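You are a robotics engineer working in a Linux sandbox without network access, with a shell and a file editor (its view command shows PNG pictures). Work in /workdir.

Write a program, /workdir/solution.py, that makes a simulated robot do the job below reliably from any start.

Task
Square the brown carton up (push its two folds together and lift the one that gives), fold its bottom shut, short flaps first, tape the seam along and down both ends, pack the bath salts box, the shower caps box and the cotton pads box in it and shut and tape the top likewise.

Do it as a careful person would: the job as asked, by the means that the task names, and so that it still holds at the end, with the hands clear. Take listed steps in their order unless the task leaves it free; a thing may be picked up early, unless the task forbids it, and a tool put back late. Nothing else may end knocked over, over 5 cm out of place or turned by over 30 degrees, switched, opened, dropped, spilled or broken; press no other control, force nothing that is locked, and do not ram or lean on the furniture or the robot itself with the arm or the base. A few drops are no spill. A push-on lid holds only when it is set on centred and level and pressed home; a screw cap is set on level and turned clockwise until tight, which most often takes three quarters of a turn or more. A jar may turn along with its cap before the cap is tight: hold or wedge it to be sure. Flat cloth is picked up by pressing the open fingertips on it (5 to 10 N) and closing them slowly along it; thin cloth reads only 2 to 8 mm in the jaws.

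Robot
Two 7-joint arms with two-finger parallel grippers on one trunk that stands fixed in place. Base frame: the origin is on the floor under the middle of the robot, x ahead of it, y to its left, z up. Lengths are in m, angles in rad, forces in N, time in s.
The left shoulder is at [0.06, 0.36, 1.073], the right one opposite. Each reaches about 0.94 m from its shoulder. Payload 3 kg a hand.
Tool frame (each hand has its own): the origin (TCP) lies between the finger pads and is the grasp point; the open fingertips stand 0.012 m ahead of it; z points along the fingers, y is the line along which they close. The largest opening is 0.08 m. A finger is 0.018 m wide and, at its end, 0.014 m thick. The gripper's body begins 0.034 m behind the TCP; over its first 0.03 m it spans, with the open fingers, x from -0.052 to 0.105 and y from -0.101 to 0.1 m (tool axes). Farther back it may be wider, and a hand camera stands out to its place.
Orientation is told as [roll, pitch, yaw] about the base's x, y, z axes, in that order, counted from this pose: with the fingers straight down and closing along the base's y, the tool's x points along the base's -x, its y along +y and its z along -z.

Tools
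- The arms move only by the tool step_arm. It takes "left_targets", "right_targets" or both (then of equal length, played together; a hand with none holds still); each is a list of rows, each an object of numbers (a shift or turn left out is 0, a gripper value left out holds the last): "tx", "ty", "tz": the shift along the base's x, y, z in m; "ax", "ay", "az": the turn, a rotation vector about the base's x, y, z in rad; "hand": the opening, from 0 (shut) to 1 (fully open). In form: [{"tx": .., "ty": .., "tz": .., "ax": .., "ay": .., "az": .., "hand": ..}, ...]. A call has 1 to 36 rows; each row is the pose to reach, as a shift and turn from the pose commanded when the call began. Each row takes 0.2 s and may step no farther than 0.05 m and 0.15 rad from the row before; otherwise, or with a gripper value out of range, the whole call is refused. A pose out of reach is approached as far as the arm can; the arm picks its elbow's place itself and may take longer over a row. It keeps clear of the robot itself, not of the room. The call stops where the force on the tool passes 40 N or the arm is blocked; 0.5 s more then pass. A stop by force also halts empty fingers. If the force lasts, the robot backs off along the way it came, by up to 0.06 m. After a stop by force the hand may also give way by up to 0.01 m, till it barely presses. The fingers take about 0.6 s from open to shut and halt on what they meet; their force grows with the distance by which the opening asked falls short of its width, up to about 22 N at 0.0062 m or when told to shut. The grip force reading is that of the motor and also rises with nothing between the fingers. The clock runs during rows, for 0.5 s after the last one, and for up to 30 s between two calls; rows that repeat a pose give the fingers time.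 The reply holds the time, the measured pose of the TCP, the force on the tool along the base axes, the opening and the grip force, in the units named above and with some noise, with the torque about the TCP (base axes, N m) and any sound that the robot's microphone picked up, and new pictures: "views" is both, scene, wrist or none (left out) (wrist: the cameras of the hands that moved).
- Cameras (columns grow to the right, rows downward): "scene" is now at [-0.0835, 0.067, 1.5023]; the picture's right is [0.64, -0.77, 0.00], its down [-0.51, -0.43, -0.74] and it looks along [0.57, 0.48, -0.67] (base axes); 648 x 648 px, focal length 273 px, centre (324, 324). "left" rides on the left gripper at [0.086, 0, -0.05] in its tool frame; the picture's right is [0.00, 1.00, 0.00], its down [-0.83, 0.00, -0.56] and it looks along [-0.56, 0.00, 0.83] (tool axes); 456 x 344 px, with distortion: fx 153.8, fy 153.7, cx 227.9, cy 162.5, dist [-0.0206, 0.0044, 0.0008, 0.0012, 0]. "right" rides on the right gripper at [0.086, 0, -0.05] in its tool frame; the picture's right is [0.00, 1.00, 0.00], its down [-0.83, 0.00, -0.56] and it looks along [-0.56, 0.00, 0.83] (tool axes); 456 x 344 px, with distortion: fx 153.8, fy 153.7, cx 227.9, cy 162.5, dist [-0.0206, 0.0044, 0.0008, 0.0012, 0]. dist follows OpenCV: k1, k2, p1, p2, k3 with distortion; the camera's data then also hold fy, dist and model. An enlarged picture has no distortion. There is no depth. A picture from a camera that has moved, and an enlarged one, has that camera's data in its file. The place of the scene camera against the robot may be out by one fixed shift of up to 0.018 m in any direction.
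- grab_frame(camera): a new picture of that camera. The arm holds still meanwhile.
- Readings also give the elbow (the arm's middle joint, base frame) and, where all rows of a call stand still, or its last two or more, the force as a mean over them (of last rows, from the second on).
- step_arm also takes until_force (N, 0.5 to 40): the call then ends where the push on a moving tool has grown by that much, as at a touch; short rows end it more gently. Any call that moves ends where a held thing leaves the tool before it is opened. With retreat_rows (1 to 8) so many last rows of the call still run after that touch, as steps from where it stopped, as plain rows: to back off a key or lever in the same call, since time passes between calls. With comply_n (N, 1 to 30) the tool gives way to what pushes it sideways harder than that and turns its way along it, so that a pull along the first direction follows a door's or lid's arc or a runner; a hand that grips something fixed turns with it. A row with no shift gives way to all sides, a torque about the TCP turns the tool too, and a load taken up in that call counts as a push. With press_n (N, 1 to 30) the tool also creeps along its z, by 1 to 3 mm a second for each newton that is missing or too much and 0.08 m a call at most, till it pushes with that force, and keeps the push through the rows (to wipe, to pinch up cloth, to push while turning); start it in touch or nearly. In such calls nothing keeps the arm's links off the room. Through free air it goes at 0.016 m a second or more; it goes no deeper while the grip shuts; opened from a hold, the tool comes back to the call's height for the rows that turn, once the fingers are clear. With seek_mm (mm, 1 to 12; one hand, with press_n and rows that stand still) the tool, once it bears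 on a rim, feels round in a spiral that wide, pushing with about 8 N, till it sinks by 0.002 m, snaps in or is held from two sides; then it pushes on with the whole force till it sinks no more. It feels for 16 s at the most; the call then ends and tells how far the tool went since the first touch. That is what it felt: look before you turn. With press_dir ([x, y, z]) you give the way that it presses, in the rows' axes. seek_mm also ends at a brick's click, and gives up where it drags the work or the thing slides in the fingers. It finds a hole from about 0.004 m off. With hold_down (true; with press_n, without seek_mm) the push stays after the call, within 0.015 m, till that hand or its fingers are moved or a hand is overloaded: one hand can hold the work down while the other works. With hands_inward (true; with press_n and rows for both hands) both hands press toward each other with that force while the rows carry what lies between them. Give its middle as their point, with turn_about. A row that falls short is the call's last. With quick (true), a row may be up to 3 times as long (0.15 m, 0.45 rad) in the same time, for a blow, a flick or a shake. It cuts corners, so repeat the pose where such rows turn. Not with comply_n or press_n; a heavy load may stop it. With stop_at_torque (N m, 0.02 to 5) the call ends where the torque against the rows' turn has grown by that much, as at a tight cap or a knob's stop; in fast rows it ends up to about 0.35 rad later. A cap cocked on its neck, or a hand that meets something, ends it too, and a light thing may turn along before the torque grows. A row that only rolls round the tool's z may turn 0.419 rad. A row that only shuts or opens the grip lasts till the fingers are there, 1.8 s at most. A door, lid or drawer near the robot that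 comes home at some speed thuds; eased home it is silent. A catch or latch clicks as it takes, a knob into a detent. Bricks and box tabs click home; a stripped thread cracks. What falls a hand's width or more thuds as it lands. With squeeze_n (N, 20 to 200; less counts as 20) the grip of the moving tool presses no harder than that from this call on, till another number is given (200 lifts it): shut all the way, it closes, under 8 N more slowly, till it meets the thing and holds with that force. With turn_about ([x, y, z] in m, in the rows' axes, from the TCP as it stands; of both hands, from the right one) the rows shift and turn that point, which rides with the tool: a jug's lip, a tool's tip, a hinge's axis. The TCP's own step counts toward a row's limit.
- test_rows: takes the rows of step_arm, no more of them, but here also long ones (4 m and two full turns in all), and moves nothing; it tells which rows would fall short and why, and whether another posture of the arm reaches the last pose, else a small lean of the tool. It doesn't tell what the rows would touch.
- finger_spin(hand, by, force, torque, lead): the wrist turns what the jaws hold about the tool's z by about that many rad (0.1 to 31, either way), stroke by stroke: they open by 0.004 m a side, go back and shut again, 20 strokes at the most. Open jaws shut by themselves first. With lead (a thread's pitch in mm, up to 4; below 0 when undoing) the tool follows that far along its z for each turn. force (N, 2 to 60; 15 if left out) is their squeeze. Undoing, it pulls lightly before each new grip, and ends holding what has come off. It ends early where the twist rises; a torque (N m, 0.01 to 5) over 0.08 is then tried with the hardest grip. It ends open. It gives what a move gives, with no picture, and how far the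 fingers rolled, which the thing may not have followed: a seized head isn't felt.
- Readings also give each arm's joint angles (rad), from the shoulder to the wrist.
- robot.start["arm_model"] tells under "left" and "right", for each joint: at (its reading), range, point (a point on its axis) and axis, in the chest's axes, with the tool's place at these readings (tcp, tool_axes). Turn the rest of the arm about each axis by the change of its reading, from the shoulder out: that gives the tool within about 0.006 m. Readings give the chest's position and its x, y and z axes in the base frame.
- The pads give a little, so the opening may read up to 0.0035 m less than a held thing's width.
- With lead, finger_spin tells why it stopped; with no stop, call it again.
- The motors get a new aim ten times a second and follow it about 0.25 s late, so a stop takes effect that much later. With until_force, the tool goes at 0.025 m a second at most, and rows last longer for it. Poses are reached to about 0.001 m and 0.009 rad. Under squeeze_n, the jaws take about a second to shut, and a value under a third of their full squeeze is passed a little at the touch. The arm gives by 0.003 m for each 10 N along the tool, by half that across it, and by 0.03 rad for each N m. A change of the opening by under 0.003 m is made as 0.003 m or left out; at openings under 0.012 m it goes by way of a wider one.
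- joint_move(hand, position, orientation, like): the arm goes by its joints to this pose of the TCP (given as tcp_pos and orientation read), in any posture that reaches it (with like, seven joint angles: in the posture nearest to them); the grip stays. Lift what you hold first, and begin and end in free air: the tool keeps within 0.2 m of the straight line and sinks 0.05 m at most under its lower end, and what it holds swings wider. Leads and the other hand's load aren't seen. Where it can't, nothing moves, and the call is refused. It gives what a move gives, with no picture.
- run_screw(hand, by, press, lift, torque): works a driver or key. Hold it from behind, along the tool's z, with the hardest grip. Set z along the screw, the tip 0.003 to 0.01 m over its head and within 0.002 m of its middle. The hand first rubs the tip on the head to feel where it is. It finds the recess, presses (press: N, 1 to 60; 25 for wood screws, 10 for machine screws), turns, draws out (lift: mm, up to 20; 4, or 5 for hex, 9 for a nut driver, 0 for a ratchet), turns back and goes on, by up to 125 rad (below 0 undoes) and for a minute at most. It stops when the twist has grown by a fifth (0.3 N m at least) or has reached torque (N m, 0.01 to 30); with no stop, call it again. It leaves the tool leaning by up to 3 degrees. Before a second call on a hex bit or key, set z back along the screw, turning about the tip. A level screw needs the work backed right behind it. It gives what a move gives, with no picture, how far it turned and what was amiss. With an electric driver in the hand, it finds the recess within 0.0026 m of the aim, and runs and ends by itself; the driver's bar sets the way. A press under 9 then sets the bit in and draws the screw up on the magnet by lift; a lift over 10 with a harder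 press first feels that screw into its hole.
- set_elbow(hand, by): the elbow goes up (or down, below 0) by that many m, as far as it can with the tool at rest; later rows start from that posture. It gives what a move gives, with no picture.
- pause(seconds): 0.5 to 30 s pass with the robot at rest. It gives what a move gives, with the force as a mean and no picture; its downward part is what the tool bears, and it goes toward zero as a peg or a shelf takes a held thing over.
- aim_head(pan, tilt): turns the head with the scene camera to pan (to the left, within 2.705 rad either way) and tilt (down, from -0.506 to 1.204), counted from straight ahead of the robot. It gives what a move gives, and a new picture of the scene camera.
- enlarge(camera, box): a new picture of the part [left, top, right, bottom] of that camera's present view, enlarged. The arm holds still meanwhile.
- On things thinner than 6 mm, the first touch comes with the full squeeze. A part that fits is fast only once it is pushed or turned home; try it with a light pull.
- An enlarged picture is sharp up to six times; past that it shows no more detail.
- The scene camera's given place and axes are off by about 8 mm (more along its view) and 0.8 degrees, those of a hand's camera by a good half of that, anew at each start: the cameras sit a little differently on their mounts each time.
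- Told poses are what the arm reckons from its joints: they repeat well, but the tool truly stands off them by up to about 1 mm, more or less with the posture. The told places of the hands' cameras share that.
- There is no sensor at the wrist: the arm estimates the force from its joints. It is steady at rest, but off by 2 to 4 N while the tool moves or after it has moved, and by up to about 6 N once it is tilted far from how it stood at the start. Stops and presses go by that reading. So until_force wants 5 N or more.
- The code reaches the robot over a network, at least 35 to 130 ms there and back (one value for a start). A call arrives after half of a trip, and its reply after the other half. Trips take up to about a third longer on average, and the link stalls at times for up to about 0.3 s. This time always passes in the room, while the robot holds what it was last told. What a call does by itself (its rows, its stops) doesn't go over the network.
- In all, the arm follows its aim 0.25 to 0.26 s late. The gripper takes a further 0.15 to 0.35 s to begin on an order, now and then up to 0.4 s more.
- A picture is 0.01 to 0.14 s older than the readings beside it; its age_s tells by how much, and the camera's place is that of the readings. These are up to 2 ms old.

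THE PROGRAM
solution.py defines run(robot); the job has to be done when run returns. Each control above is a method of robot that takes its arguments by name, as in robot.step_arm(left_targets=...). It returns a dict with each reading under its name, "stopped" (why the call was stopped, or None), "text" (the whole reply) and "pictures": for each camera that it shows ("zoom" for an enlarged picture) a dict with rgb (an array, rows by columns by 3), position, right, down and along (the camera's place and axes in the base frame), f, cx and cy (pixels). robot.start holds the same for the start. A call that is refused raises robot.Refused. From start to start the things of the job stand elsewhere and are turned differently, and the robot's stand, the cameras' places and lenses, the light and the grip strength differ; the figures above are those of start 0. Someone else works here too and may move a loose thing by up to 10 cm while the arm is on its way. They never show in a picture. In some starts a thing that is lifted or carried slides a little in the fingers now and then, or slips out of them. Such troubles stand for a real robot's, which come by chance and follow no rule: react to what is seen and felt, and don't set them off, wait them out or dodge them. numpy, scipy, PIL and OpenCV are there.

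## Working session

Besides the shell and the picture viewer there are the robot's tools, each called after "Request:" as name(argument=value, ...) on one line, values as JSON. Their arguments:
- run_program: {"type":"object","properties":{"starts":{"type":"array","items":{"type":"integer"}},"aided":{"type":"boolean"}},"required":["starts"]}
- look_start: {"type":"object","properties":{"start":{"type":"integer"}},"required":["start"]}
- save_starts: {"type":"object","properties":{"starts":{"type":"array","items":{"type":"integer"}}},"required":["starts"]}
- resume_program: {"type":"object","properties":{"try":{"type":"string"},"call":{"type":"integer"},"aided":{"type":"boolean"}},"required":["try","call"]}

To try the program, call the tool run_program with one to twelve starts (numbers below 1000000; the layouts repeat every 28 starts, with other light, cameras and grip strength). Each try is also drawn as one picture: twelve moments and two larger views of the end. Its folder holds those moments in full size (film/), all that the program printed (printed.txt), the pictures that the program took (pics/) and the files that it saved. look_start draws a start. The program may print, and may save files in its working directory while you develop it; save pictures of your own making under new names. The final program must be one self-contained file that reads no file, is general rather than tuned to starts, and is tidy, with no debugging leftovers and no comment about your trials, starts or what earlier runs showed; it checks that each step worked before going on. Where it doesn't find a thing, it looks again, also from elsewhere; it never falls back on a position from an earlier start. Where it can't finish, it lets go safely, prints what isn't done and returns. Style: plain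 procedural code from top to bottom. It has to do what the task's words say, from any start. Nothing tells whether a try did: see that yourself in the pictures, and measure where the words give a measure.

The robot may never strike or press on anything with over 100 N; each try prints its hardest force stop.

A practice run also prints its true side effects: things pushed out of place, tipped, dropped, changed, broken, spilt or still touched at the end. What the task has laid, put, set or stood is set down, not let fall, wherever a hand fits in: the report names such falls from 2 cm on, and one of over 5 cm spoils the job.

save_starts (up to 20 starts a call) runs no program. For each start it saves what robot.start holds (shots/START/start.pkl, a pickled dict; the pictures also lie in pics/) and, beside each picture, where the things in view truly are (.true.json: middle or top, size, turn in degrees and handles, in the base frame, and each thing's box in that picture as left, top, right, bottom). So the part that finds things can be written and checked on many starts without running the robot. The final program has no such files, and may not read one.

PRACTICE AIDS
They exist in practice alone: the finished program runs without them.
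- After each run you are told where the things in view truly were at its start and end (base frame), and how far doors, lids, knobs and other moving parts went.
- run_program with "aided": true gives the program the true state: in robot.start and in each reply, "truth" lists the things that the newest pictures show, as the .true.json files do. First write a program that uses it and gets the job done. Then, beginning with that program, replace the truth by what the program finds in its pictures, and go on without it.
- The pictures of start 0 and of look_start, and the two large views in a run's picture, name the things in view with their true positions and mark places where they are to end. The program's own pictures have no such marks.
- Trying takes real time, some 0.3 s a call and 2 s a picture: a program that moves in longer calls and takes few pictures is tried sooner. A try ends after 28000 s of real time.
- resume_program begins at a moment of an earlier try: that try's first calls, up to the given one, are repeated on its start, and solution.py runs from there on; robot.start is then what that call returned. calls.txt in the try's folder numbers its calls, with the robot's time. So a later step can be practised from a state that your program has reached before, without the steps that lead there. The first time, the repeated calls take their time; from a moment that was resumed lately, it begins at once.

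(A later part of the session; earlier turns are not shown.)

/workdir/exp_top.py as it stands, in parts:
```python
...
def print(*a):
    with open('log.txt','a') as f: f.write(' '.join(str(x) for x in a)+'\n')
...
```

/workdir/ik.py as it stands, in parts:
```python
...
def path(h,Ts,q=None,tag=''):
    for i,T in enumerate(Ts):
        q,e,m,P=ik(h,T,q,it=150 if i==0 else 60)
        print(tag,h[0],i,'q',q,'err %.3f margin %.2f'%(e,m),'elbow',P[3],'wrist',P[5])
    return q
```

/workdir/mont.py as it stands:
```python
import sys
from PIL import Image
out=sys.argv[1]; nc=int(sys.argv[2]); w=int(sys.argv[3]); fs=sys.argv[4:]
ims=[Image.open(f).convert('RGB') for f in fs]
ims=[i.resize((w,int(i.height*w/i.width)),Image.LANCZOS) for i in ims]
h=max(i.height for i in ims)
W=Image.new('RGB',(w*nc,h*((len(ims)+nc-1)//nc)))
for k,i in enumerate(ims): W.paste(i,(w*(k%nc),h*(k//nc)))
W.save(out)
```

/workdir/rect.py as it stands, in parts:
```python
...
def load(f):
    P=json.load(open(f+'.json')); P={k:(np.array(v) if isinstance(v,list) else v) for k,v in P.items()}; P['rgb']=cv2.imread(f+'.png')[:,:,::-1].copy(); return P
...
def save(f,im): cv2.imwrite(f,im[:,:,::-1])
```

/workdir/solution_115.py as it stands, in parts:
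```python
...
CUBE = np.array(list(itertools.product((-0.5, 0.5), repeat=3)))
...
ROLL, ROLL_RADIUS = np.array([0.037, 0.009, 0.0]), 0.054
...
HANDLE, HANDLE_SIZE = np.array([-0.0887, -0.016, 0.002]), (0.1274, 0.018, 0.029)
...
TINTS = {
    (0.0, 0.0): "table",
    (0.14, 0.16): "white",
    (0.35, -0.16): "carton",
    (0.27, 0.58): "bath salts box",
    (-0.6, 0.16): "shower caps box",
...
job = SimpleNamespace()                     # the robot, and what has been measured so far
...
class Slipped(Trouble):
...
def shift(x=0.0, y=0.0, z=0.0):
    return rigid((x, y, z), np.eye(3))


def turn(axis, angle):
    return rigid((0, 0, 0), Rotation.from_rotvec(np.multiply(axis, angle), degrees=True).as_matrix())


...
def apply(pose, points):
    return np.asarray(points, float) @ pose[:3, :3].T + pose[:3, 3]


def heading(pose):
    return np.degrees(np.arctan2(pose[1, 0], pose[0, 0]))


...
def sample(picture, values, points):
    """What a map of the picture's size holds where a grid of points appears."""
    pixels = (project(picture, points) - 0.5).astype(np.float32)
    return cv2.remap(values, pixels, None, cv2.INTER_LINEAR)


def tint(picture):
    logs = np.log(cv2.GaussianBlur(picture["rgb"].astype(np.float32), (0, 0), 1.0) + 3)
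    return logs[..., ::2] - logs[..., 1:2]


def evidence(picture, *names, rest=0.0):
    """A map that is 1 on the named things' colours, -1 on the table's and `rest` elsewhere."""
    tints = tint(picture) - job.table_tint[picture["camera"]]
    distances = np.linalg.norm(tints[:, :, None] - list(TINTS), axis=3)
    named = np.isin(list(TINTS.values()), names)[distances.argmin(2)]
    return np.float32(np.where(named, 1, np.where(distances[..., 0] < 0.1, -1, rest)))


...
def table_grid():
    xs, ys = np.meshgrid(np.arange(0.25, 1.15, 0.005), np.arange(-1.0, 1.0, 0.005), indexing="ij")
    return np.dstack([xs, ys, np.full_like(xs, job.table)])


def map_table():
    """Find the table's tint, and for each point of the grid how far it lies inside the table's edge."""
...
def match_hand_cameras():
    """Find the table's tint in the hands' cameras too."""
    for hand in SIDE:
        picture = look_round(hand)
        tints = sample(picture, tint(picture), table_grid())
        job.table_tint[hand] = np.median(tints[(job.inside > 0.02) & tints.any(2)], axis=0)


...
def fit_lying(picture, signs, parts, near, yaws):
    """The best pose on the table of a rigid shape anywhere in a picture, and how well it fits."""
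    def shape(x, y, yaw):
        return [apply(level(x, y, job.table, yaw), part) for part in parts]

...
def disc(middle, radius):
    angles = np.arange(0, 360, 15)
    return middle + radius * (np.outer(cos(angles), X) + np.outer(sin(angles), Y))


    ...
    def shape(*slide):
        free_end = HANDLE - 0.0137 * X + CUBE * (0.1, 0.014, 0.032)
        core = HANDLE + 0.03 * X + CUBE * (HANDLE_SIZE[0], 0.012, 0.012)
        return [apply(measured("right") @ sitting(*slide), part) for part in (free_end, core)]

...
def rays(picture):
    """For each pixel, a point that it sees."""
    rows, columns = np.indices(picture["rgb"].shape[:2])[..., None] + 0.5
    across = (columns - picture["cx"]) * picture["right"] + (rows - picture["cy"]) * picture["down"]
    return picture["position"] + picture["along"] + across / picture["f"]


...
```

View /workdir/runs/118_start168/film.png

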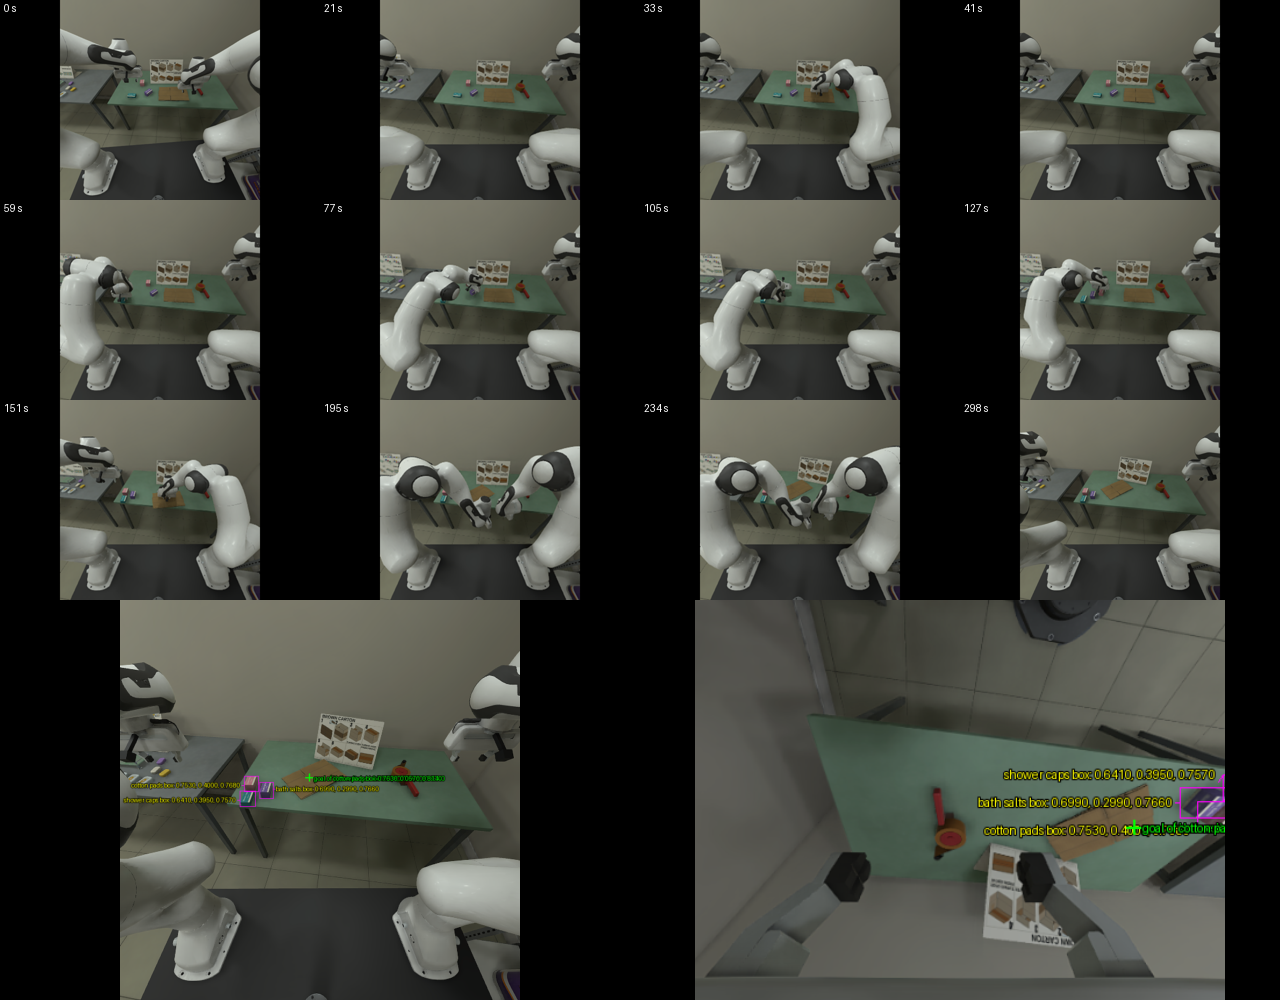

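```bash
cd /workdir && P=runs/118_start168/pics; python3 mont.py pics/m.png 5 300 $P/114_zoom.png $P/121_zoom.png $P/129_zoom.png $P/136_zoom.png $P/144_zoom.png; sed -n 330,560p solution_115.py; sed -n 96,125p runs/118_start168/calls.txt | tr '\n' ';'
```

```text
        cv2.fillConvexPoly(mask, cv2.convexHull(corners), 1, shift=4)
    return mask


def fit(picture, signs, shape, guess, spread):
    """The values near a guess for which shape(*values) covers the most evidence, and its mean there."""
    def misfit(steps):
        mask = silhouette(picture, shape(*(guess + steps * spread)))
        return 2 * steps @ steps - cv2.mean(signs, mask)[0] * cv2.countNonZero(mask)

    steps = np.zeros(len(guess))
    for size in (1.0, -1.0, 0.5, -0.2):
        simplex = np.vstack([steps, steps + size * np.eye(len(steps))])
        options = {"initial_simplex": simplex, "xatol": 0.02, "fatol": 5, "maxfev": 60 * len(steps)}
        steps = minimize(misfit, steps, method="Nelder-Mead", options=options).x
    values = guess + steps * spread
    return values, cv2.mean(signs, silhouette(picture, shape(*values)))[0]


def table_grid():
    xs, ys = np.meshgrid(np.arange(0.25, 1.15, 0.005), np.arange(-1.0, 1.0, 0.005), indexing="ij")
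    return np.dstack([xs, ys, np.full_like(xs, job.table)])


def map_table():
    """Find the table's tint, and for each point of the grid how far it lies inside the table's edge."""
    picture = look_round()
    tints = sample(picture, tint(picture), table_grid())
    middle = tints[40:130, 60:340].reshape(-1, 2)
    green = -middle.sum(1)
    low, high = np.percentile(green, (70, 90))
    job.table_tint["scene"] = np.median(middle[(green >= low) & (green <= high)], axis=0)
    top = np.uint8(np.linalg.norm(cv2.blur(tints, (3, 3)) - job.table_tint["scene"], axis=2) < 0.08)
    top = cv2.morphologyEx(top, cv2.MORPH_OPEN, np.ones((7, 7), np.uint8))
    outlines = cv2.findContours(top, cv2.RETR_EXTERNAL, cv2.CHAIN_APPROX_SIMPLE)[0]
    outlines = [outline for outline in outlines if cv2.contourArea(outline) > 2000]
    if not outlines:
        raise Trouble("the table is not to be seen")
    top = cv2.fillConvexPoly(np.zeros_like(top), cv2.convexHull(np.vstack(outlines)), 1)
    top[4:] &= top[:-4].copy()              # the board's front face looks like more of the top
    paper = np.uint8(sample(picture, evidence(picture, "white"), table_grid()) > 0.5)
    paper = cv2.morphologyEx(paper * top, cv2.MORPH_OPEN, np.ones((3, 3), np.uint8))
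    paper = cv2.morphologyEx(paper, cv2.MORPH_CLOSE, np.ones((5, 5), np.uint8))
    job.top = top.copy()
    for outline in cv2.findContours(paper, cv2.RETR_EXTERNAL, cv2.CHAIN_APPROX_SIMPLE)[0]:
        if cv2.contourArea(outline) > 1000: # the leaflet
            cv2.drawContours(top, [cv2.convexHull(outline)], 0, 0, 11)
            cv2.fillConvexPoly(top, cv2.convexHull(outline), 0)
    job.inside = cv2.distanceTransform(top, cv2.DIST_L2, 5) * 0.005


def match_hand_cameras():
    """Find the table's tint in the hands' cameras too."""
    for hand in SIDE:
        picture = look_round(hand)
        tints = sample(picture, tint(picture), table_grid())
        job.table_tint[hand] = np.median(tints[(job.inside > 0.02) & tints.any(2)], axis=0)


def spot_colour(name, size, camera):
    """Roughly where on the table the largest patch of a thing's colour lies, and how full that patch is."""
    picture = look_round(camera)
    patch = sample(picture, np.maximum(evidence(picture, name), 0), table_grid() + Z * size[2] / 2) * job.top
    patch = cv2.GaussianBlur(patch, (0, 0), size[1] / 3 / 0.005)
    labels = cv2.connectedComponents(np.uint8(patch >= patch.max() / 2))[1]
    return table_grid()[labels == labels.flat[patch.argmax()]].mean(0), patch.max()


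def fit_lying(picture, signs, parts, near, yaws):
    """The best pose on the table of a rigid shape anywhere in a picture, and how well it fits."""
    def shape(x, y, yaw):
        return [apply(level(x, y, job.table, yaw), part) for part in parts]

    def small(image):
        return cv2.resize(np.float32(image), None, fx=0.25, fy=0.25, interpolation=cv2.INTER_AREA)

    origin = np.array([*near, job.table])
    pixels_per_metre = (project(picture, origin + 0.01 * np.array([X, Y])) - project(picture, origin)).T / 0.01
    field, trials = np.pad(small(signs), 60), []
    for yaw in yaws:
        scores = cv2.matchTemplate(field, small(silhouette(picture, shape(*near, yaw))), cv2.TM_CCORR)
        _, score, _, corner = cv2.minMaxLoc(scores)
        trials.append((score, *(near + np.linalg.solve(pixels_per_metre, 4 * (np.array(corner) - 60))), yaw))
    (x, y, yaw), quality = fit(picture, signs, shape, np.array(max(trials)[1:]), (0.008, 0.008, 8))
    return level(x, y, job.table, yaw), quality


def find(name, parts, size, near=None, period=180, least=0.4):
    """Look for a thing lying on the table. Gives its pose and the picture.

    It is sought near where it was seen, then everywhere, then with the arms aside, then from each hand.
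    """
    for attempt, camera in enumerate(("scene", "scene", "scene", "left", "right")):
        if attempt == 2:
            clear_view()
            least -= 0.1
        middle = near[:3, 3] if near is not None and attempt == 0 else spot_colour(name, size, camera)[0]
        picture = look_at(np.array([*middle[:2], job.table]), 0.1 + size[0] / 2, camera)
        pose, quality = fit_lying(picture, evidence(picture, name), parts, middle[:2], range(0, period, 10))
        if quality > least:
            return pose, picture
    raise Trouble(f"the {name} is not to be seen")


def block(size):
    return (CUBE + Z / 2) * size


def disc(middle, radius):
    angles = np.arange(0, 360, 15)
    return middle + radius * (np.outer(cos(angles), X) + np.outer(sin(angles), Y))


def find_box(name, near=None):
    return find(name, [block(BOXES[name])], BOXES[name], near)[0]


def find_gun(near=None):
    """The lying tape gun, told by its red handle and hub. Upside down, its side plate hides most of the hub."""
    handle, hub = HANDLE + CUBE * HANDLE_SIZE, disc(ROLL + 0.0247 * Z, 0.037)
    ways = [(shift(z=GUN_HEIGHT), hub, 0.8),
            (shift(z=GUN_HEIGHT) @ turn(X, 180) @ turn(Y, 4), hub[hub[:, 1] > 0.027] * (1, 1, -1), 0.6)]
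    for lie, hub_seen, least in ways[::1 if near is None or near[2, 2] > 0 else -1]:
        with suppress(Trouble):
            parts = [apply(lie, handle), apply(lie, hub_seen)]
            return find("tape gun", parts, (0.2, 0.12, 0.08), near, 360, least)[0] @ lie
    raise Trouble("the tape gun is not to be seen")


def find_held_gun():
    """How the upright tape gun sits in the right hand, told by its handle: it can slide and pivot between the pads."""
    def sitting(along, deeper, pivot):
        return shift(along, 0, deeper) @ turn(Y, pivot) @ inverse(GUN_GRASP)

    def shape(*slide):
        free_end = HANDLE - 0.0137 * X + CUBE * (0.1, 0.014, 0.032)
        core = HANDLE + 0.03 * X + CUBE * (HANDLE_SIZE[0], 0.012, 0.012)
        return [apply(measured("right") @ sitting(*slide), part) for part in (free_end, core)]

    picture = look_at(measured("right")[:3, 3], 0.17)
    signs = cv2.morphologyEx(evidence(picture, "tape gun", rest=-1), cv2.MORPH_CLOSE, np.ones((15, 1), np.uint8))
    slide, quality = fit(picture, signs, shape, np.zeros(3), (0.006, 0.006, 4))
    if quality < 0.4 or abs(slide[0]) > 0.025:
        raise Trouble("the tape gun does not sit in the hand")
    job.held = sitting(*slide)


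def follow_slide():
    """Whether the tape gun has slid far between the fingers. If so, note how far: the hand's camera sees its end."""
    picture = look_round("right")
    stations = np.arange(0.04, 0.125, 0.003)
    edge = HANDLE - np.multiply(HANDLE_SIZE, (0.5, 0, 0.5)) + np.outer(stations, X)
    signs = evidence(picture, "tape gun", "cotton pads box")        # sheen makes it pink
    red = sample(picture, signs, apply(measured("right") @ inverse(GUN_GRASP), [edge]))[0] > 0
    if slid := not red[:3].any():
        job.held = inverse(GUN_GRASP) @ shift(stations[red].min(initial=stations[-1]))
    return slid


def find_blank(near=None):
    """The middle of the flat carton, with x toward the fold that gives: the wide upper panel's side."""
    def shape(x, y, yaw):
        wide, narrow = block((LONG, BLANK[1], CARD)), block((SHORT, BLANK[1] - 2 * CARD, CARD))
        panels = [wide - X * SHORT / 2, narrow + (LONG / 2, 0, CARD / 2),
                  wide + (SHORT / 2, 0, BLANK[2] - CARD), narrow + (-LONG / 2, 0, BLANK[2] / 2)]
        return [apply(level(x, y, job.table, yaw), panel) for panel in panels]

    def slot_contrast(pose):
        along = np.concatenate([np.linspace(-0.11, -0.055, 20), np.linspace(0.055, 0.11, 20)])
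        strip = [[(x + (SHORT - LONG) / 2, y, BLANK[2]) for y in along] for x in np.linspace(-0.01, 0.01, 21)]
        return np.ptp(sample(picture, np.float32(picture["rgb"][..., 0]), apply(pose, strip)).mean(1))

    rough, picture = find("carton", [block(BLANK)], BLANK, near, least=0.85)
    rough = max((rough, rough @ turn(Z, 180)), key=slot_contrast)
    guess = np.array([*rough[:2, 3], heading(rough)])
    (x, y, yaw), _ = fit(picture, evidence(picture, "carton", rest=-0.5), shape, guess, (0.004, 0.004, 2))
    return level(x, y, job.table, yaw)


def find_tube(near, angle):
    """The carton as it lies on a long wall: the middle of that wall, and how far it has opened."""
    def shape(x, y, yaw, opened):
        rise = SHORT * np.array([cos(opened), 0, sin(opened)]) + 2 * CARD * Z
        floor = block((LONG + CARD, BLANK[1], 0))
        return [apply(level(x, y, job.table, yaw), np.vstack([floor, floor + rise]))]

    return fit_carton(shape, near, [angle], [10])


def find_carton(near, end, short=0, long=0):
    """The standing carton: its pose and how far its two short and two long upper flaps lean inward."""
    def shape(x, y, yaw, skew, *flaps):
        pose = level(x, y, job.table, yaw) @ rigid((0, 0, 0), np.column_stack([X, Y + X * sin(skew), Z]))
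        parts = [block((LONG, SHORT + 2 * CARD, RIM[end])),
                 block((LONG + 2 * CARD, SHORT, RIM[end] - 2 * CARD)) + CARD * Z]
        for wall, angle in zip((0, 180, 90, -90), flaps):
            out, width, height = (SHORT, LONG, RIM[end]) if wall % 180 else (LONG, SHORT, RIM[end] - CARD)
            hinge = turn(Z, wall) @ shift((out + CARD) / 2, 0, height)
            parts.append(apply(hinge @ turn(Y, -angle), block((CARD, width - CARD, FLAP))))
        return [apply(pose, part) for part in parts]

    pose, angles = fit_carton(shape, near, [0, short, short, long, long], [4, 20, 20, 15, 15])
    return pose, angles[1:3], angles[3:]


def note_backdrop(blank):
    """Remember what looks like card but isn't the carton, such as the drawings on the leaflet."""
    picture = job.overview["scene"]
    brown = np.uint8(evidence(picture, "carton", "tape") > 0)
    brown[silhouette(picture, [apply(blank, block(BLANK + 0.03))]) > 0] = 0
    job.backdrop = np.float32(cv2.dilate(brown, np.ones((3, 3), np.uint8)))


def rays(picture):
    """For each pixel, a point that it sees."""
    rows, columns = np.indices(picture["rgb"].shape[:2])[..., None] + 0.5
    across = (columns - picture["cx"]) * picture["right"] + (rows - picture["cy"]) * picture["down"]
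    return picture["position"] + picture["along"] + across / picture["f"]


def fit_carton(shape, near, angles, spreads):
    """The pose near a guess, and the angles, for which shape(x, y, yaw, *angles) covers the card that is seen."""
    for attempt in range(2):
        if attempt:
            clear_view()
        picture = look_at(near[:3, 3] + 0.1 * Z, 0.25)
        guess = np.array([*near[:2, 3], heading(near), *angles])
        signs = evidence(picture, "carton", "tape", rest=-0.5)
        signs *= 1 - sample(job.overview["scene"], job.backdrop, rays(picture))
        values, quality = fit(picture, signs, shape, guess, [0.015, 0.015, 6, *spreads])
        if quality > 0.55:
96 140.5 s enlarge;97 140.8 s enlarge;98 141.2 s grab_frame;99 141.5 s enlarge;100 145.8 s step_arm;101 147.4 s step_arm;102 151.4 s step_arm;103 152.7 s step_arm;104 156.7 s step_arm;105 156.9 s enlarge;106 161.6 s step_arm;107 163.0 s step_arm;108 165.1 s step_arm;109 166.3 s step_arm;110 171.2 s step_arm;111 171.3 s enlarge;112 176.8 s step_arm;113 178.2 s step_arm;114 182.6 s step_arm;115 183.9 s step_arm;116 189.4 s step_arm;117 189.6 s enlarge;118 194.8 s step_arm;119 196.2 s step_arm;120 202.5 s step_arm;121 203.7 s step_arm;122 209.2 s step_arm;123 209.3 s enlarge;124 214.1 s step_arm;125 215.5 s step_arm;
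```

View /workdir/pics/m.png

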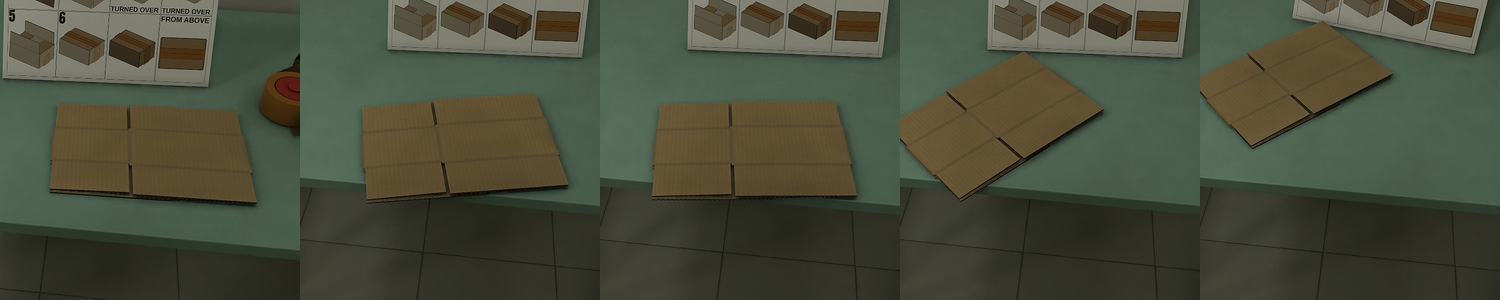

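```bash
cd /workdir && cat off.py | head -30; cat runs/118_start168/pics/129_zoom.json; sed -n 560,664p solution_115.py; cat > ev.py <<'E'
import json,sys,numpy as np,cv2,importlib.util
from PIL import Image
def load_mod(p):
    sp=importlib.util.spec_from_file_location('S',p); S=importlib.util.module_from_spec(sp); sp.loader.exec_module(S); return S
def pic(p):
    j=json.load(open(p.replace('.png','.json'))); d={k:(np.array(v) if isinstance(v,list) else v) for k,v in j.items()}
    d['rgb']=np.array(Image.open(p).convert('RGB')); d['camera']='scene'; return d
E
python3 - <<'E'
import sys; sys.path.insert(0,'/workdir')
from ev import *
S=load_mod('/workdir/solution_115.py')
P='/workdir/runs/118_start168/pics/'
out=[]
for n in ('121','129','136'):
    p=pic(P+n+'_zoom.png'); t=S.tint(p); h,w=t.shape[:2]
    S.job.table_tint={'scene':np.median(t[int(.22*h):int(.3*h),int(.8*w):].reshape(-1,2),0)}
    fl=t[int(.8*h):].reshape(-1,2)-S.job.table_tint['scene']; print('floor',np.median(fl,0),np.median(p['rgb'][int(.8*h):].reshape(-1,3),0),'table',np.median(p['rgb'][int(.22*h):int(.3*h),int(.8*w):].reshape(-1,3),0),'card',np.median(t[int(.4*h):int(.45*h),int(.4*w):int(.5*w)].reshape(-1,2),0)-S.job.table_tint['scene'])
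    out.append(np.uint8(127+127*S.evidence(p,'carton')))
cv2.imwrite('/workdir/pics/m.png',cv2.resize(np.hstack(out),None,fx=.4,fy=.4,interpolation=cv2.INTER_AREA))
E
```

```text
# offline helpers: tries(), zoom(dir,n), replies(dir), state(dir)
import glob,json,pickle,os,sys,numpy as np,cv2
exec(''.join(open(f).read() for f in sorted(glob.glob('/workdir/src/*.py'))))
def replies(d):
    R={}
    with open(d+'/replies.pkl','rb') as f:
        while 1:
            try: r=pickle.load(f); R[r['n']]=r
            except EOFError: return R
def state(d):
    f=max(glob.glob(d+'/state*.pkl'),key=lambda s:int(s.split('state')[1][:-4])); vars(job).clear(); vars(job).update(pickle.load(open(f,'rb')))
def zoom(d,n):
    ns=[int(l.split()[0]) for l in open(d+'/calls.txt') if l.split()[-1]=='enlarge']
    f=sorted(glob.glob(d+'/pics/*_zoom.png'))[ns.index(n)]; j=json.load(open(f[:-3]+'json'))
    p={k:np.array(j[k],float) for k in('position','right','down','along')}; p.update({k:j[k] for k in('f','cx','cy')}); p['rgb']=cv2.imread(f)[...,::-1].copy()
    return corrected(p,job.camera_error)
{"position": [-0.0636, -0.0002, 1.4954], "right": [-0.002, -1.0, 0.0], "down": [-0.7172, 0.0014, -0.6969], "along": [0.6969, -0.0014, -0.7172], "f": 1235.1, "cx": 238.6, "cy": 321.7, "age_s": 0.11}        if quality > 0.55:
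            return level(*values[:2], job.table, values[2]), values[3:]
    raise Trouble("the carton does not stand as it should")


def seam_is_taped(end):
    """Whether tape shows all along the seam and on the near wall: it is less blue than the card beside it."""
    picture = look_at(apply(job.carton, RIM[end] * Z), 0.17)
    stations = [(x, RIM[end] + CARD / 2) for x in np.linspace(-0.09, 0.09, 9)]
    stations += [(-LONG / 2 - CARD, RIM[end] - depth) for depth in (0.018, 0.033)]
    points = [[(x, y, z) for y in (-0.05, -0.01, 0.01, 0.05)] for x, z in stations]
    blue = sample(picture, tint(picture), apply(job.carton, points))[..., 1]
    return min(blue @ (0.5, -0.5, -0.5, 0.5)) > 0.15


# ---------------------------------------------------------------- getting ready

def find_mark(picture, hand_pose, window):
    """Where a hand camera's black housing shows, within a window of where it should."""
    corners = apply(hand_pose @ shift(*MARK) @ turn(Y, MARK_TILT), CUBE * MARK_SIZE)
    mask = silhouette(picture, [corners])
    left, top, width, height = cv2.boundingRect(mask)
    pattern = np.float32(np.pad(mask[top:top + height, left:left + width], 8))
    pattern = cv2.GaussianBlur(pattern, (0, 0), 2.5) - pattern
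    shade = np.pad(np.log(np.float32(picture["rgb"].max(2)) + 8), window + 8, mode="edge")
    shade = shade[top:top + height + 2 * window + 16, left:left + width + 2 * window + 16]
    corner = cv2.minMaxLoc(cv2.matchTemplate(shade, pattern, cv2.TM_CCORR))[3]
    return project(picture, apply(hand_pose, MARK)) + corner - window


def calibrate_camera():
    """Show the scene camera both hands in several places and work out how it truly sits."""
    job.overview["scene"] = call("aim_head", pan=0.0, tilt=0.8)["pictures"]["scene"]
    views = []
    for x, y, z, roll in ((0.48, 0.22, 1.12, 0), (0.62, 0.25, 0.98, 45), (0.5, 0.22, 0.88, 30),
                          (0.68, 0.22, 0.87, 0), (0.68, 0.42, 0.87, 0), (0.48, 0.42, 0.87, 0)):
        pair = [shift(x, y * side, z) @ turn(X, -roll * side) @ turn(Z, 60 * side) @ DOWN for side in (1, -1)]
        move_both([pair] * 3, jaws=1)
        for hand in SIDE:
            views.append((look_at(apply(measured(hand), MARK), 0.0), measured(hand)))

    def misses(error):
        return (np.array([project(corrected(view, error), apply(pose, MARK)) for view, pose in views]) - marks).ravel()

    error = np.zeros(6)
    for window in (120, 30, 10):
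        marks = [find_mark(corrected(view, error), pose, window) for view, pose in views]
        error = least_squares(misses, error, loss="soft_l1", x_scale=0.001).x
    if np.median(np.abs(misses(error))) > 2:
        raise Trouble("the scene camera does not show the hands clearly")
    job.camera_error = error


def nearer_hand(point):
    return min(SIDE, key=lambda hand: stretch(hand, point))


def feel_table():
    """Touch the middle of the flat carton to learn the table's height."""
    clear_view()
    map_table()
    blank = find_blank()
    for _ in range(3):
        point = blank[:3, 3]
        hand = nearer_hand(point)
        above = tips(*point)
        move_one(hand, [raised(above, 0.2), raised(above, 0.045)], jaws=0.3)
        if not move_one(hand, raised(above, -0.03), step=CREEP, until_force=6):
            raise Trouble("the table is not to be felt")
        job.table = measured(hand)[2, 3] - TIP - BLANK[2]
        clear_view()
        blank = find_blank(blank)
        if np.linalg.norm(blank[:2, 3] - point[:2]) < 0.06:
            map_table()
            match_hand_cameras()
            note_backdrop(blank)
            return
    raise Trouble("the carton does not lie still")


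def parking_place(spot, taken, gap, wish=(-0.14, 0.4)):
    """The place for a box, clear of the work at a spot and of taken places, that is nearest to a wish; or None."""
    grid = table_grid()
    ahead, left, _ = np.moveaxis(apply(inverse(spot), grid), 2, 0)
    free = (left > 0.3) & (left < 0.6) & (job.inside > 0.04) & (stretch("left", grid) < REACH) & (grid[..., 0] > 0.45)
    for point in taken:
        free &= np.linalg.norm(grid - point, axis=2) > gap
    awkward = np.abs(ahead - wish[0]) + 0.5 * np.abs(left - wish[1])
    return grid[free][awkward[free].argmin()] if free.any() else None


def clearance(gun, spot):
    """How far the tape gun lies outside the room where the arms pass low when they work at a spot."""
    outline = np.vstack([HANDLE + CUBE * HANDLE_SIZE, disc(ROLL, ROLL_RADIUS)])
    return (np.abs(apply(inverse(spot) @ gun, outline)[:, :2]) - (0.11, 0.34)).max(1).min()


def choose_spot():
    """Pick the work spot: as straight ahead as the table, the tape gun and room for the boxes allow."""
    def nearest_spot(bearing, room):
        distance = 0.63
        for offset in (0, LONG / 2, -LONG / 2):
            ahead, left, _ = apply(turn(Z, -bearing), table_grid()[job.inside > room - abs(offset) / 3]).T
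            distance = max(distance, ahead[np.abs(left - offset) < 0.005].min(initial=1.0))
        return turn(Z, bearing) @ shift(distance, 0, job.table)
floor [ 0.21670794 -0.03906858] [50. 51. 39.] table [74. 93. 76.] card [ 0.40154314 -0.25160718]
floor [ 0.21736097 -0.03843188] [50. 51. 39.] table [74. 93. 76.] card [ 0.4017079  -0.25240743]
floor [ 0.21674979 -0.03985608] [50. 51. 39.] table [74. 93. 76.] card [ 0.40613103 -0.27029097]
```

View /workdir/pics/m.png

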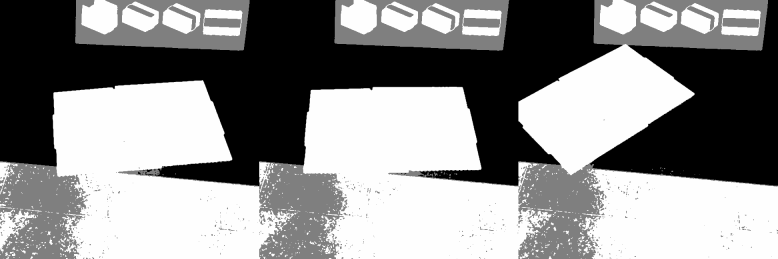

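```bash
cd /workdir && cat > floor.py <<'E'
import sys,glob; sys.path.insert(0,'/workdir')
from ev import *
S=load_mod('/workdir/solution_115.py')
rows=[]
for d in sorted(sum([glob.glob(f'runs/{r}_*') for r in ('087','094','098','102','110','115','118')],[])):
    f=sorted(glob.glob(d+'/pics/*_scene.png'))[2]; p=pic(f)
    S.job.table=0.735; S.job.table_tint={}; S.look_round=lambda camera='scene':p
    S.map_table()
    t=S.sample(p,S.tint(p),S.table_grid())-S.job.table_tint['scene']
    edge=S.job.top[:,170:230].argmax(0); v=np.concatenate([t[max(0,e-14):max(1,e-8),170+j] for j,e in enumerate(edge)])
    m=np.median(v,0); dist=np.linalg.norm(m-np.array(list(S.TINTS)),axis=1); o=dist.argsort(); N=list(S.TINTS.values())
    rows.append((d,m,N[o[0]],dist[5]-dist[o[0]]))
import collections
print(collections.Counter(r[2] for r in rows)); M=np.array([r[1] for r in rows]); print(M.min(0),M.mean(0),M.max(0)); print(sorted(round(r[3],2) for r in rows)[:10])
E
python3 floor.py; P=runs/118_start144/pics; ls $P | grep zoom.png | tail -6 | tr '\n' ' '; sed -n 217,241p runs/118_start144/calls.txt | tr '\n' ';'; Q=runs/118_start151/pics; echo; ls $Q | grep -v json | tail -62 | tr '\n' ' '
```

```text
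Counter({'white': 58, 'table': 21, 'carton': 5})
[ 0.1182174 -0.0755777] [0.17838411 0.01966653] [0.24960202 0.16925295]
[np.float64(0.18), np.float64(0.19), np.float64(0.19), np.float64(0.19), np.float64(0.19), np.float64(0.19), np.float64(0.2), np.float64(0.2), np.float64(0.21), np.float64(0.21)]
261_zoom.png 265_zoom.png 267_zoom.png 269_zoom.png 270_zoom.png 272_zoom.png 217 411.4 s set_elbow;218 411.5 s grab_frame;219 419.2 s step_arm;220 421.6 s step_arm;221 421.6 s enlarge;222 422.2 s enlarge;223 422.5 s grab_frame;224 422.8 s enlarge;225 425.6 s step_arm;226 427.1 s set_elbow;227 427.1 s grab_frame;228 427.3 s enlarge;229 427.7 s grab_frame;230 427.8 s enlarge;231 427.9 s grab_frame;232 428.0 s enlarge;233 428.2 s enlarge;234 428.5 s grab_frame;235 428.7 s enlarge;236 432.2 s step_arm;237 433.8 s step_arm;238 435.5 s step_arm;239 436.7 s step_arm;240 440.8 s step_arm;241 442.2 s set_elbow;
040_scene.png 041_zoom.png 042_scene.png 043_zoom.png 046_zoom.png 057_zoom.png 058_scene.png 059_zoom.png 060_zoom.png 062_zoom.png 074_scene.png 075_zoom.png 076_zoom.png 077_zoom.png 091_zoom.png 092_zoom.png 093_scene.png 094_zoom.png 096_zoom.png 107_zoom.png 108_zoom.png 110_scene.png 111_zoom.png 112_zoom.png 113_scene.png 114_zoom.png 122_zoom.png 130_zoom.png 147_zoom.png 159_zoom.png 168_zoom.png 178_zoom.png 188_zoom.png 189_zoom.png 191_zoom.png 203_zoom.png 210_right.png 231_right.png 236_zoom.png 237_zoom.png 238_scene.png 239_zoom.png 242_scene.png 243_zoom.png 244_left.png 245_zoom.png 246_right.png 247_zoom.png 248_zoom.png 249_scene.png 250_zoom.png 266_zoom.png 282_zoom.png 298_zoom.png 314_zoom.png 329_zoom.png 345_zoom.png 359_zoom.png 373_zoom.png 387_zoom.png 402_zoom.png 416_zoom.png 
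```

```bash
cd /workdir && P=runs/118_start144/pics; Q=runs/118_start151/pics; ls $P | grep -v json | tail -16 | tr '\n' ' '; python3 mont.py pics/m.png 4 350 $P/261_zoom.png $P/265_zoom.png $P/272_zoom.png $Q/249_scene.png $Q/250_zoom.png $Q/266_zoom.png $Q/314_zoom.png $Q/416_zoom.png; python3 - <<'E'
ref=[l.split() for l in open('/workdir/runs/118_start151/calls.txt')]
t=0
out=[]
for l in ref:
    out.append('%s:%s%.1f'%(l[0],l[3][:2],float(l[1])-t)); t=float(l[1])
print(' '.join(out[198:260]))
E
```

```text
226_zoom.png 233_right.png 254_right.png 258_zoom.png 259_zoom.png 260_scene.png 261_zoom.png 264_scene.png 265_zoom.png 266_left.png 267_zoom.png 268_right.png 269_zoom.png 270_zoom.png 271_scene.png 272_zoom.png 199:st7.8 200:st3.2 201:st3.0 202:en0.0 203:en0.7 204:gr0.3 205:en0.3 206:st2.6 207:se1.2 208:gr0.1 209:en0.2 210:gr0.3 211:en0.1 212:gr0.2 213:en0.1 214:en0.1 215:gr0.4 216:en0.2 217:st6.9 218:st2.9 219:st2.6 220:st1.1 221:st1.4 222:st0.7 223:st1.3 224:st1.0 225:st1.1 226:st1.6 227:st7.7 228:st1.0 229:st2.3 230:se1.5 231:en0.1 232:st6.7 233:st2.9 234:st2.6 235:st1.1 236:st1.4 237:st0.8 238:st1.1 239:st1.0 240:st1.1 241:st1.6 242:st7.8 243:st0.9 244:st2.4 245:se1.2 246:en0.1 247:st6.7 248:st3.2 249:st2.5 250:st1.2 251:st1.3 252:st0.8 253:st1.1 254:st1.0 255:st1.1 256:st1.6 257:st7.7 258:st1.0 259:st2.3 260:se1.1
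```

View /workdir/pics/m.png

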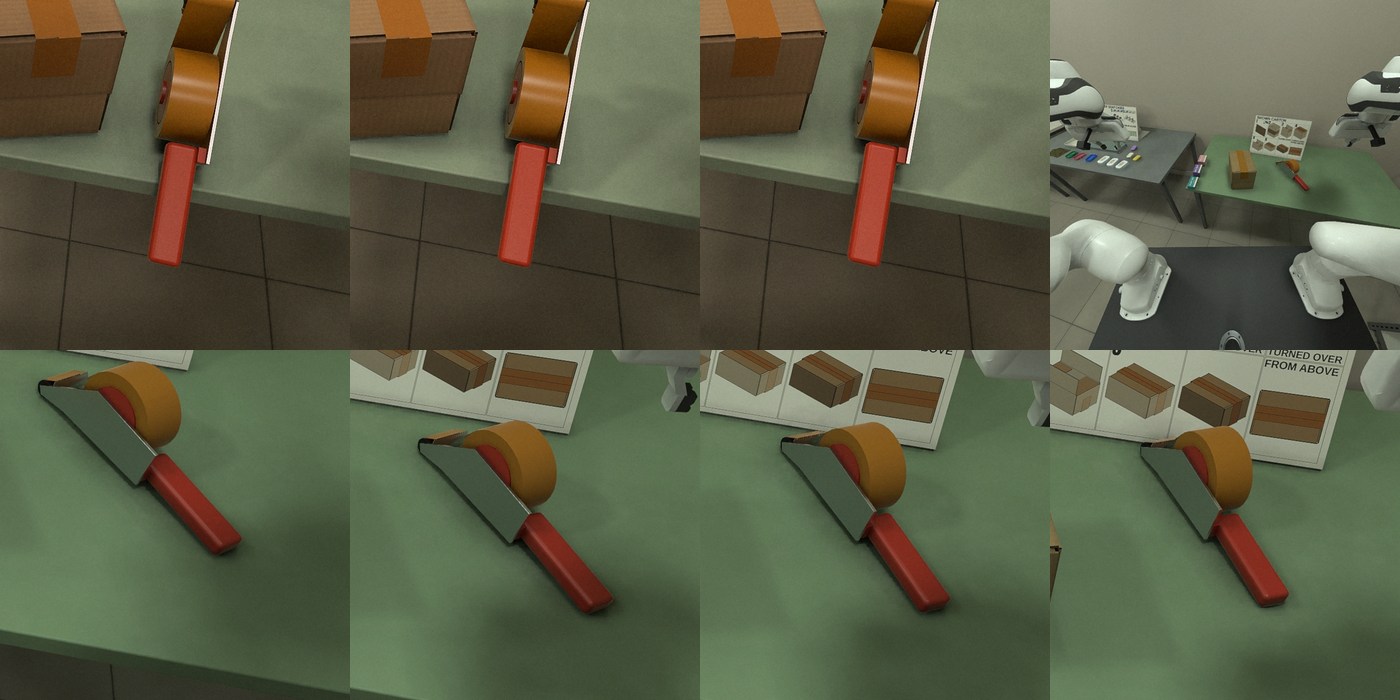

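```bash
cd /workdir && sed -n 1305,1335p solution_115.py; sed -n 1455,1494p solution_115.py; cat mk.sh rec.sh; cat > st1.py <<'E'
import sys,glob; sys.path.insert(0,'/workdir')
from ev import *
exec(open('/workdir/solution_115.py').read())
def setup(d,table):
    P=sorted(glob.glob(d+'/pics/*_scene.png')); job.table=table; job.table_tint={}
    globals()['look_round']=lambda camera='scene':pic(P[2]) if camera=='scene' else {**pic(sorted(glob.glob(d+f'/pics/*_{camera}.png'))[1]),'camera':camera}
    map_table(); match_hand_cameras()
setup('runs/118_start151',0.747)
p=pic('runs/118_start151/pics/266_zoom.png')
lie=shift(z=0.044)@turn(Y,-7.3)@turn(X,90)
handle=HANDLE+CUBE*HANDLE_SIZE; roll=np.vstack([disc(ROLL+s*0.0245*Z,ROLL_RADIUS) for s in(1,-1)])
r=rays(p)[324,324]-p['position']; near=(p['position']+r*(job.table-p['position'][2])/r[2])[:2]
pose,q=fit_lying(p,evidence(p,'tape gun','tape'),[apply(lie,handle),apply(lie,roll[roll[:,1]>0.015])],near,range(0,360,10)); g=pose@lie; print(pose[:2,3],heading(pose),q)
xs,ys=np.meshgrid(np.arange(-.17,.17,.0004),np.arange(.08,-.08,-.0004))
im=sample(p,p['rgb'],apply(g,np.dstack([xs,ys,0*xs-0.0295]))).copy()
for x in range(-15,16,5): cv2.line(im,(int((x/100+.17)/.0004),0),(int((x/100+.17)/.0004),400),(255,255,0) if x else (255,255,255),1)
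for y in (-6,-4,-2,0,2,4,6): cv2.line(im,(0,int((.08-y/100)/.0004)),(850,int((.08-y/100)/.0004)),(255,255,0) if y else (255,255,255),1)
Image.fromarray(im).save('pics/m.png')
E
python3 st1.py
```

```text
        move_both([clamp(raised(start, 0.12), 0.14, 0, 45), clamp(start, 0.105, 0, 45)], jaws=1, step=0.03)
        way = [between(start, goal, part) for part in np.linspace(0, 1, 6)]
        move_both([clamp(middle, SHORT / 2 + 0.006, 0, 45) for middle in way], step=0.008)
        move_both([clamp(goal, 0.105, 0, 45), clamp(raised(goal, 0.12), 0.14, 0, 45)], step=0.02)
        stand_aside()
        job.carton = lengthwise()
    raise Trouble("the carton does not stay in its place")


def tape(end):
    """Tape a seam, with a further strip if one is not heard and seen to be whole."""
    for _ in range(5):
        whole = False
        pick_gun()
        with suppress(Trouble):
            whole = lay_strip(end)
        with suppress(Slipped):
            put_gun_down(end)
        stand_aside()
        job.carton = find_carton(job.carton, end, short=90, long=90)[0]
        recover_gun(job.gun)
        centre_carton(end, whole)
        if whole and seam_is_taped(end):
            return
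    raise Trouble("the tape does not hold")


# ---------------------------------------------------------------- packing

def turn_over():
    """Take the carton by its long walls, roll it end over end and set it down on its bottom."""
    ("fold the top shut", shut, "top"),
    ("tape the top", tape, "top"),
    ("leave the tape gun where it was", return_gun),
]


def begin(robot):
    vars(job).clear()
    job.robot, job.reading, job.heard = robot, robot.start, ""
    job.aim = {hand: measured(hand) for hand in SIDE}
    job.camera_error, job.overview, job.table_tint = np.zeros(6), {}, {}
    job.table = 0.74                        # a common table height, good until it has been felt
    job.gun_home = None


def let_go():
    """Lower what the hands still carry until it stands, open them and take them clear."""
    take_bearings(SIDE)
    clamping = all(abs(job.aim[hand][2, 2]) < 0.3 for hand in SIDE)
    if loaded := [hand for hand in SIDE if clamping or gripping(hand)]:
        height = min(job.aim[hand][2, 3] for hand in loaded) - job.table - (0.06 if clamping else 0.025)
        with suppress(Trouble):
            move(**{hand: raised(job.aim[hand], -height) for hand in loaded}, step=0.005, until_force=8)
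    with suppress(Trouble):
        move_both([[job.aim[hand] for hand in SIDE]], jaws=1)
        move_both([[job.aim[hand] @ shift(z=-0.05) for hand in SIDE]], step=0.02)
    with suppress(Trouble):
        clear_view()


def run(robot):
    begin(robot)
    for number, (_, step, *arguments) in enumerate(STEPS):
        try:
            step(*arguments)
        except Trouble as trouble:
            let_go()
            print(f"Given up: {trouble}. Not done: {'; '.join(rest[0] for rest in STEPS[number:])}.")
            return
    print("The carton is packed, and taped at the bottom and the top.")
#!/bin/bash
# mk.sh final | mk.sh LAST [FIRST trydir]
cd /workdir; cat src/*.py > solution.py
[ "$1" = final ] && exit
python3 - "$@" <<'P'
import sys,pickle
a=sys.argv[1:]; st=''
if len(a)>1:
    b=open(f'runs/{a[2]}/state{a[1]}.pkl','rb').read(); st=__import__('zlib').compress(b).hex(); print('resume',a[2],'call',pickle.loads(b)['n'])
open('solution.py','a').write(open('dev.py').read()+f'FIRST,LAST={a[1] if st else 0},{a[0]}\nSTATE="{st}"\n')
P
#!/bin/bash
# rec.sh try step end : dev build that starts with the gun recovery
./mk.sh $2 $2 $1
cat >> solution.py <<P
def _rec():
    stand_aside(); job.gun_home=job.gun; job.carton=find_carton(job.carton,"$3",short=90,long=90)[0]; recover_gun(job.gun); centre_carton("$3",False); tape("$3")
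STEPS[$2]=("recover",_rec)
P
[ 0.66000133 -0.48335052] 20.80183392825053 0.9505328341013825
```

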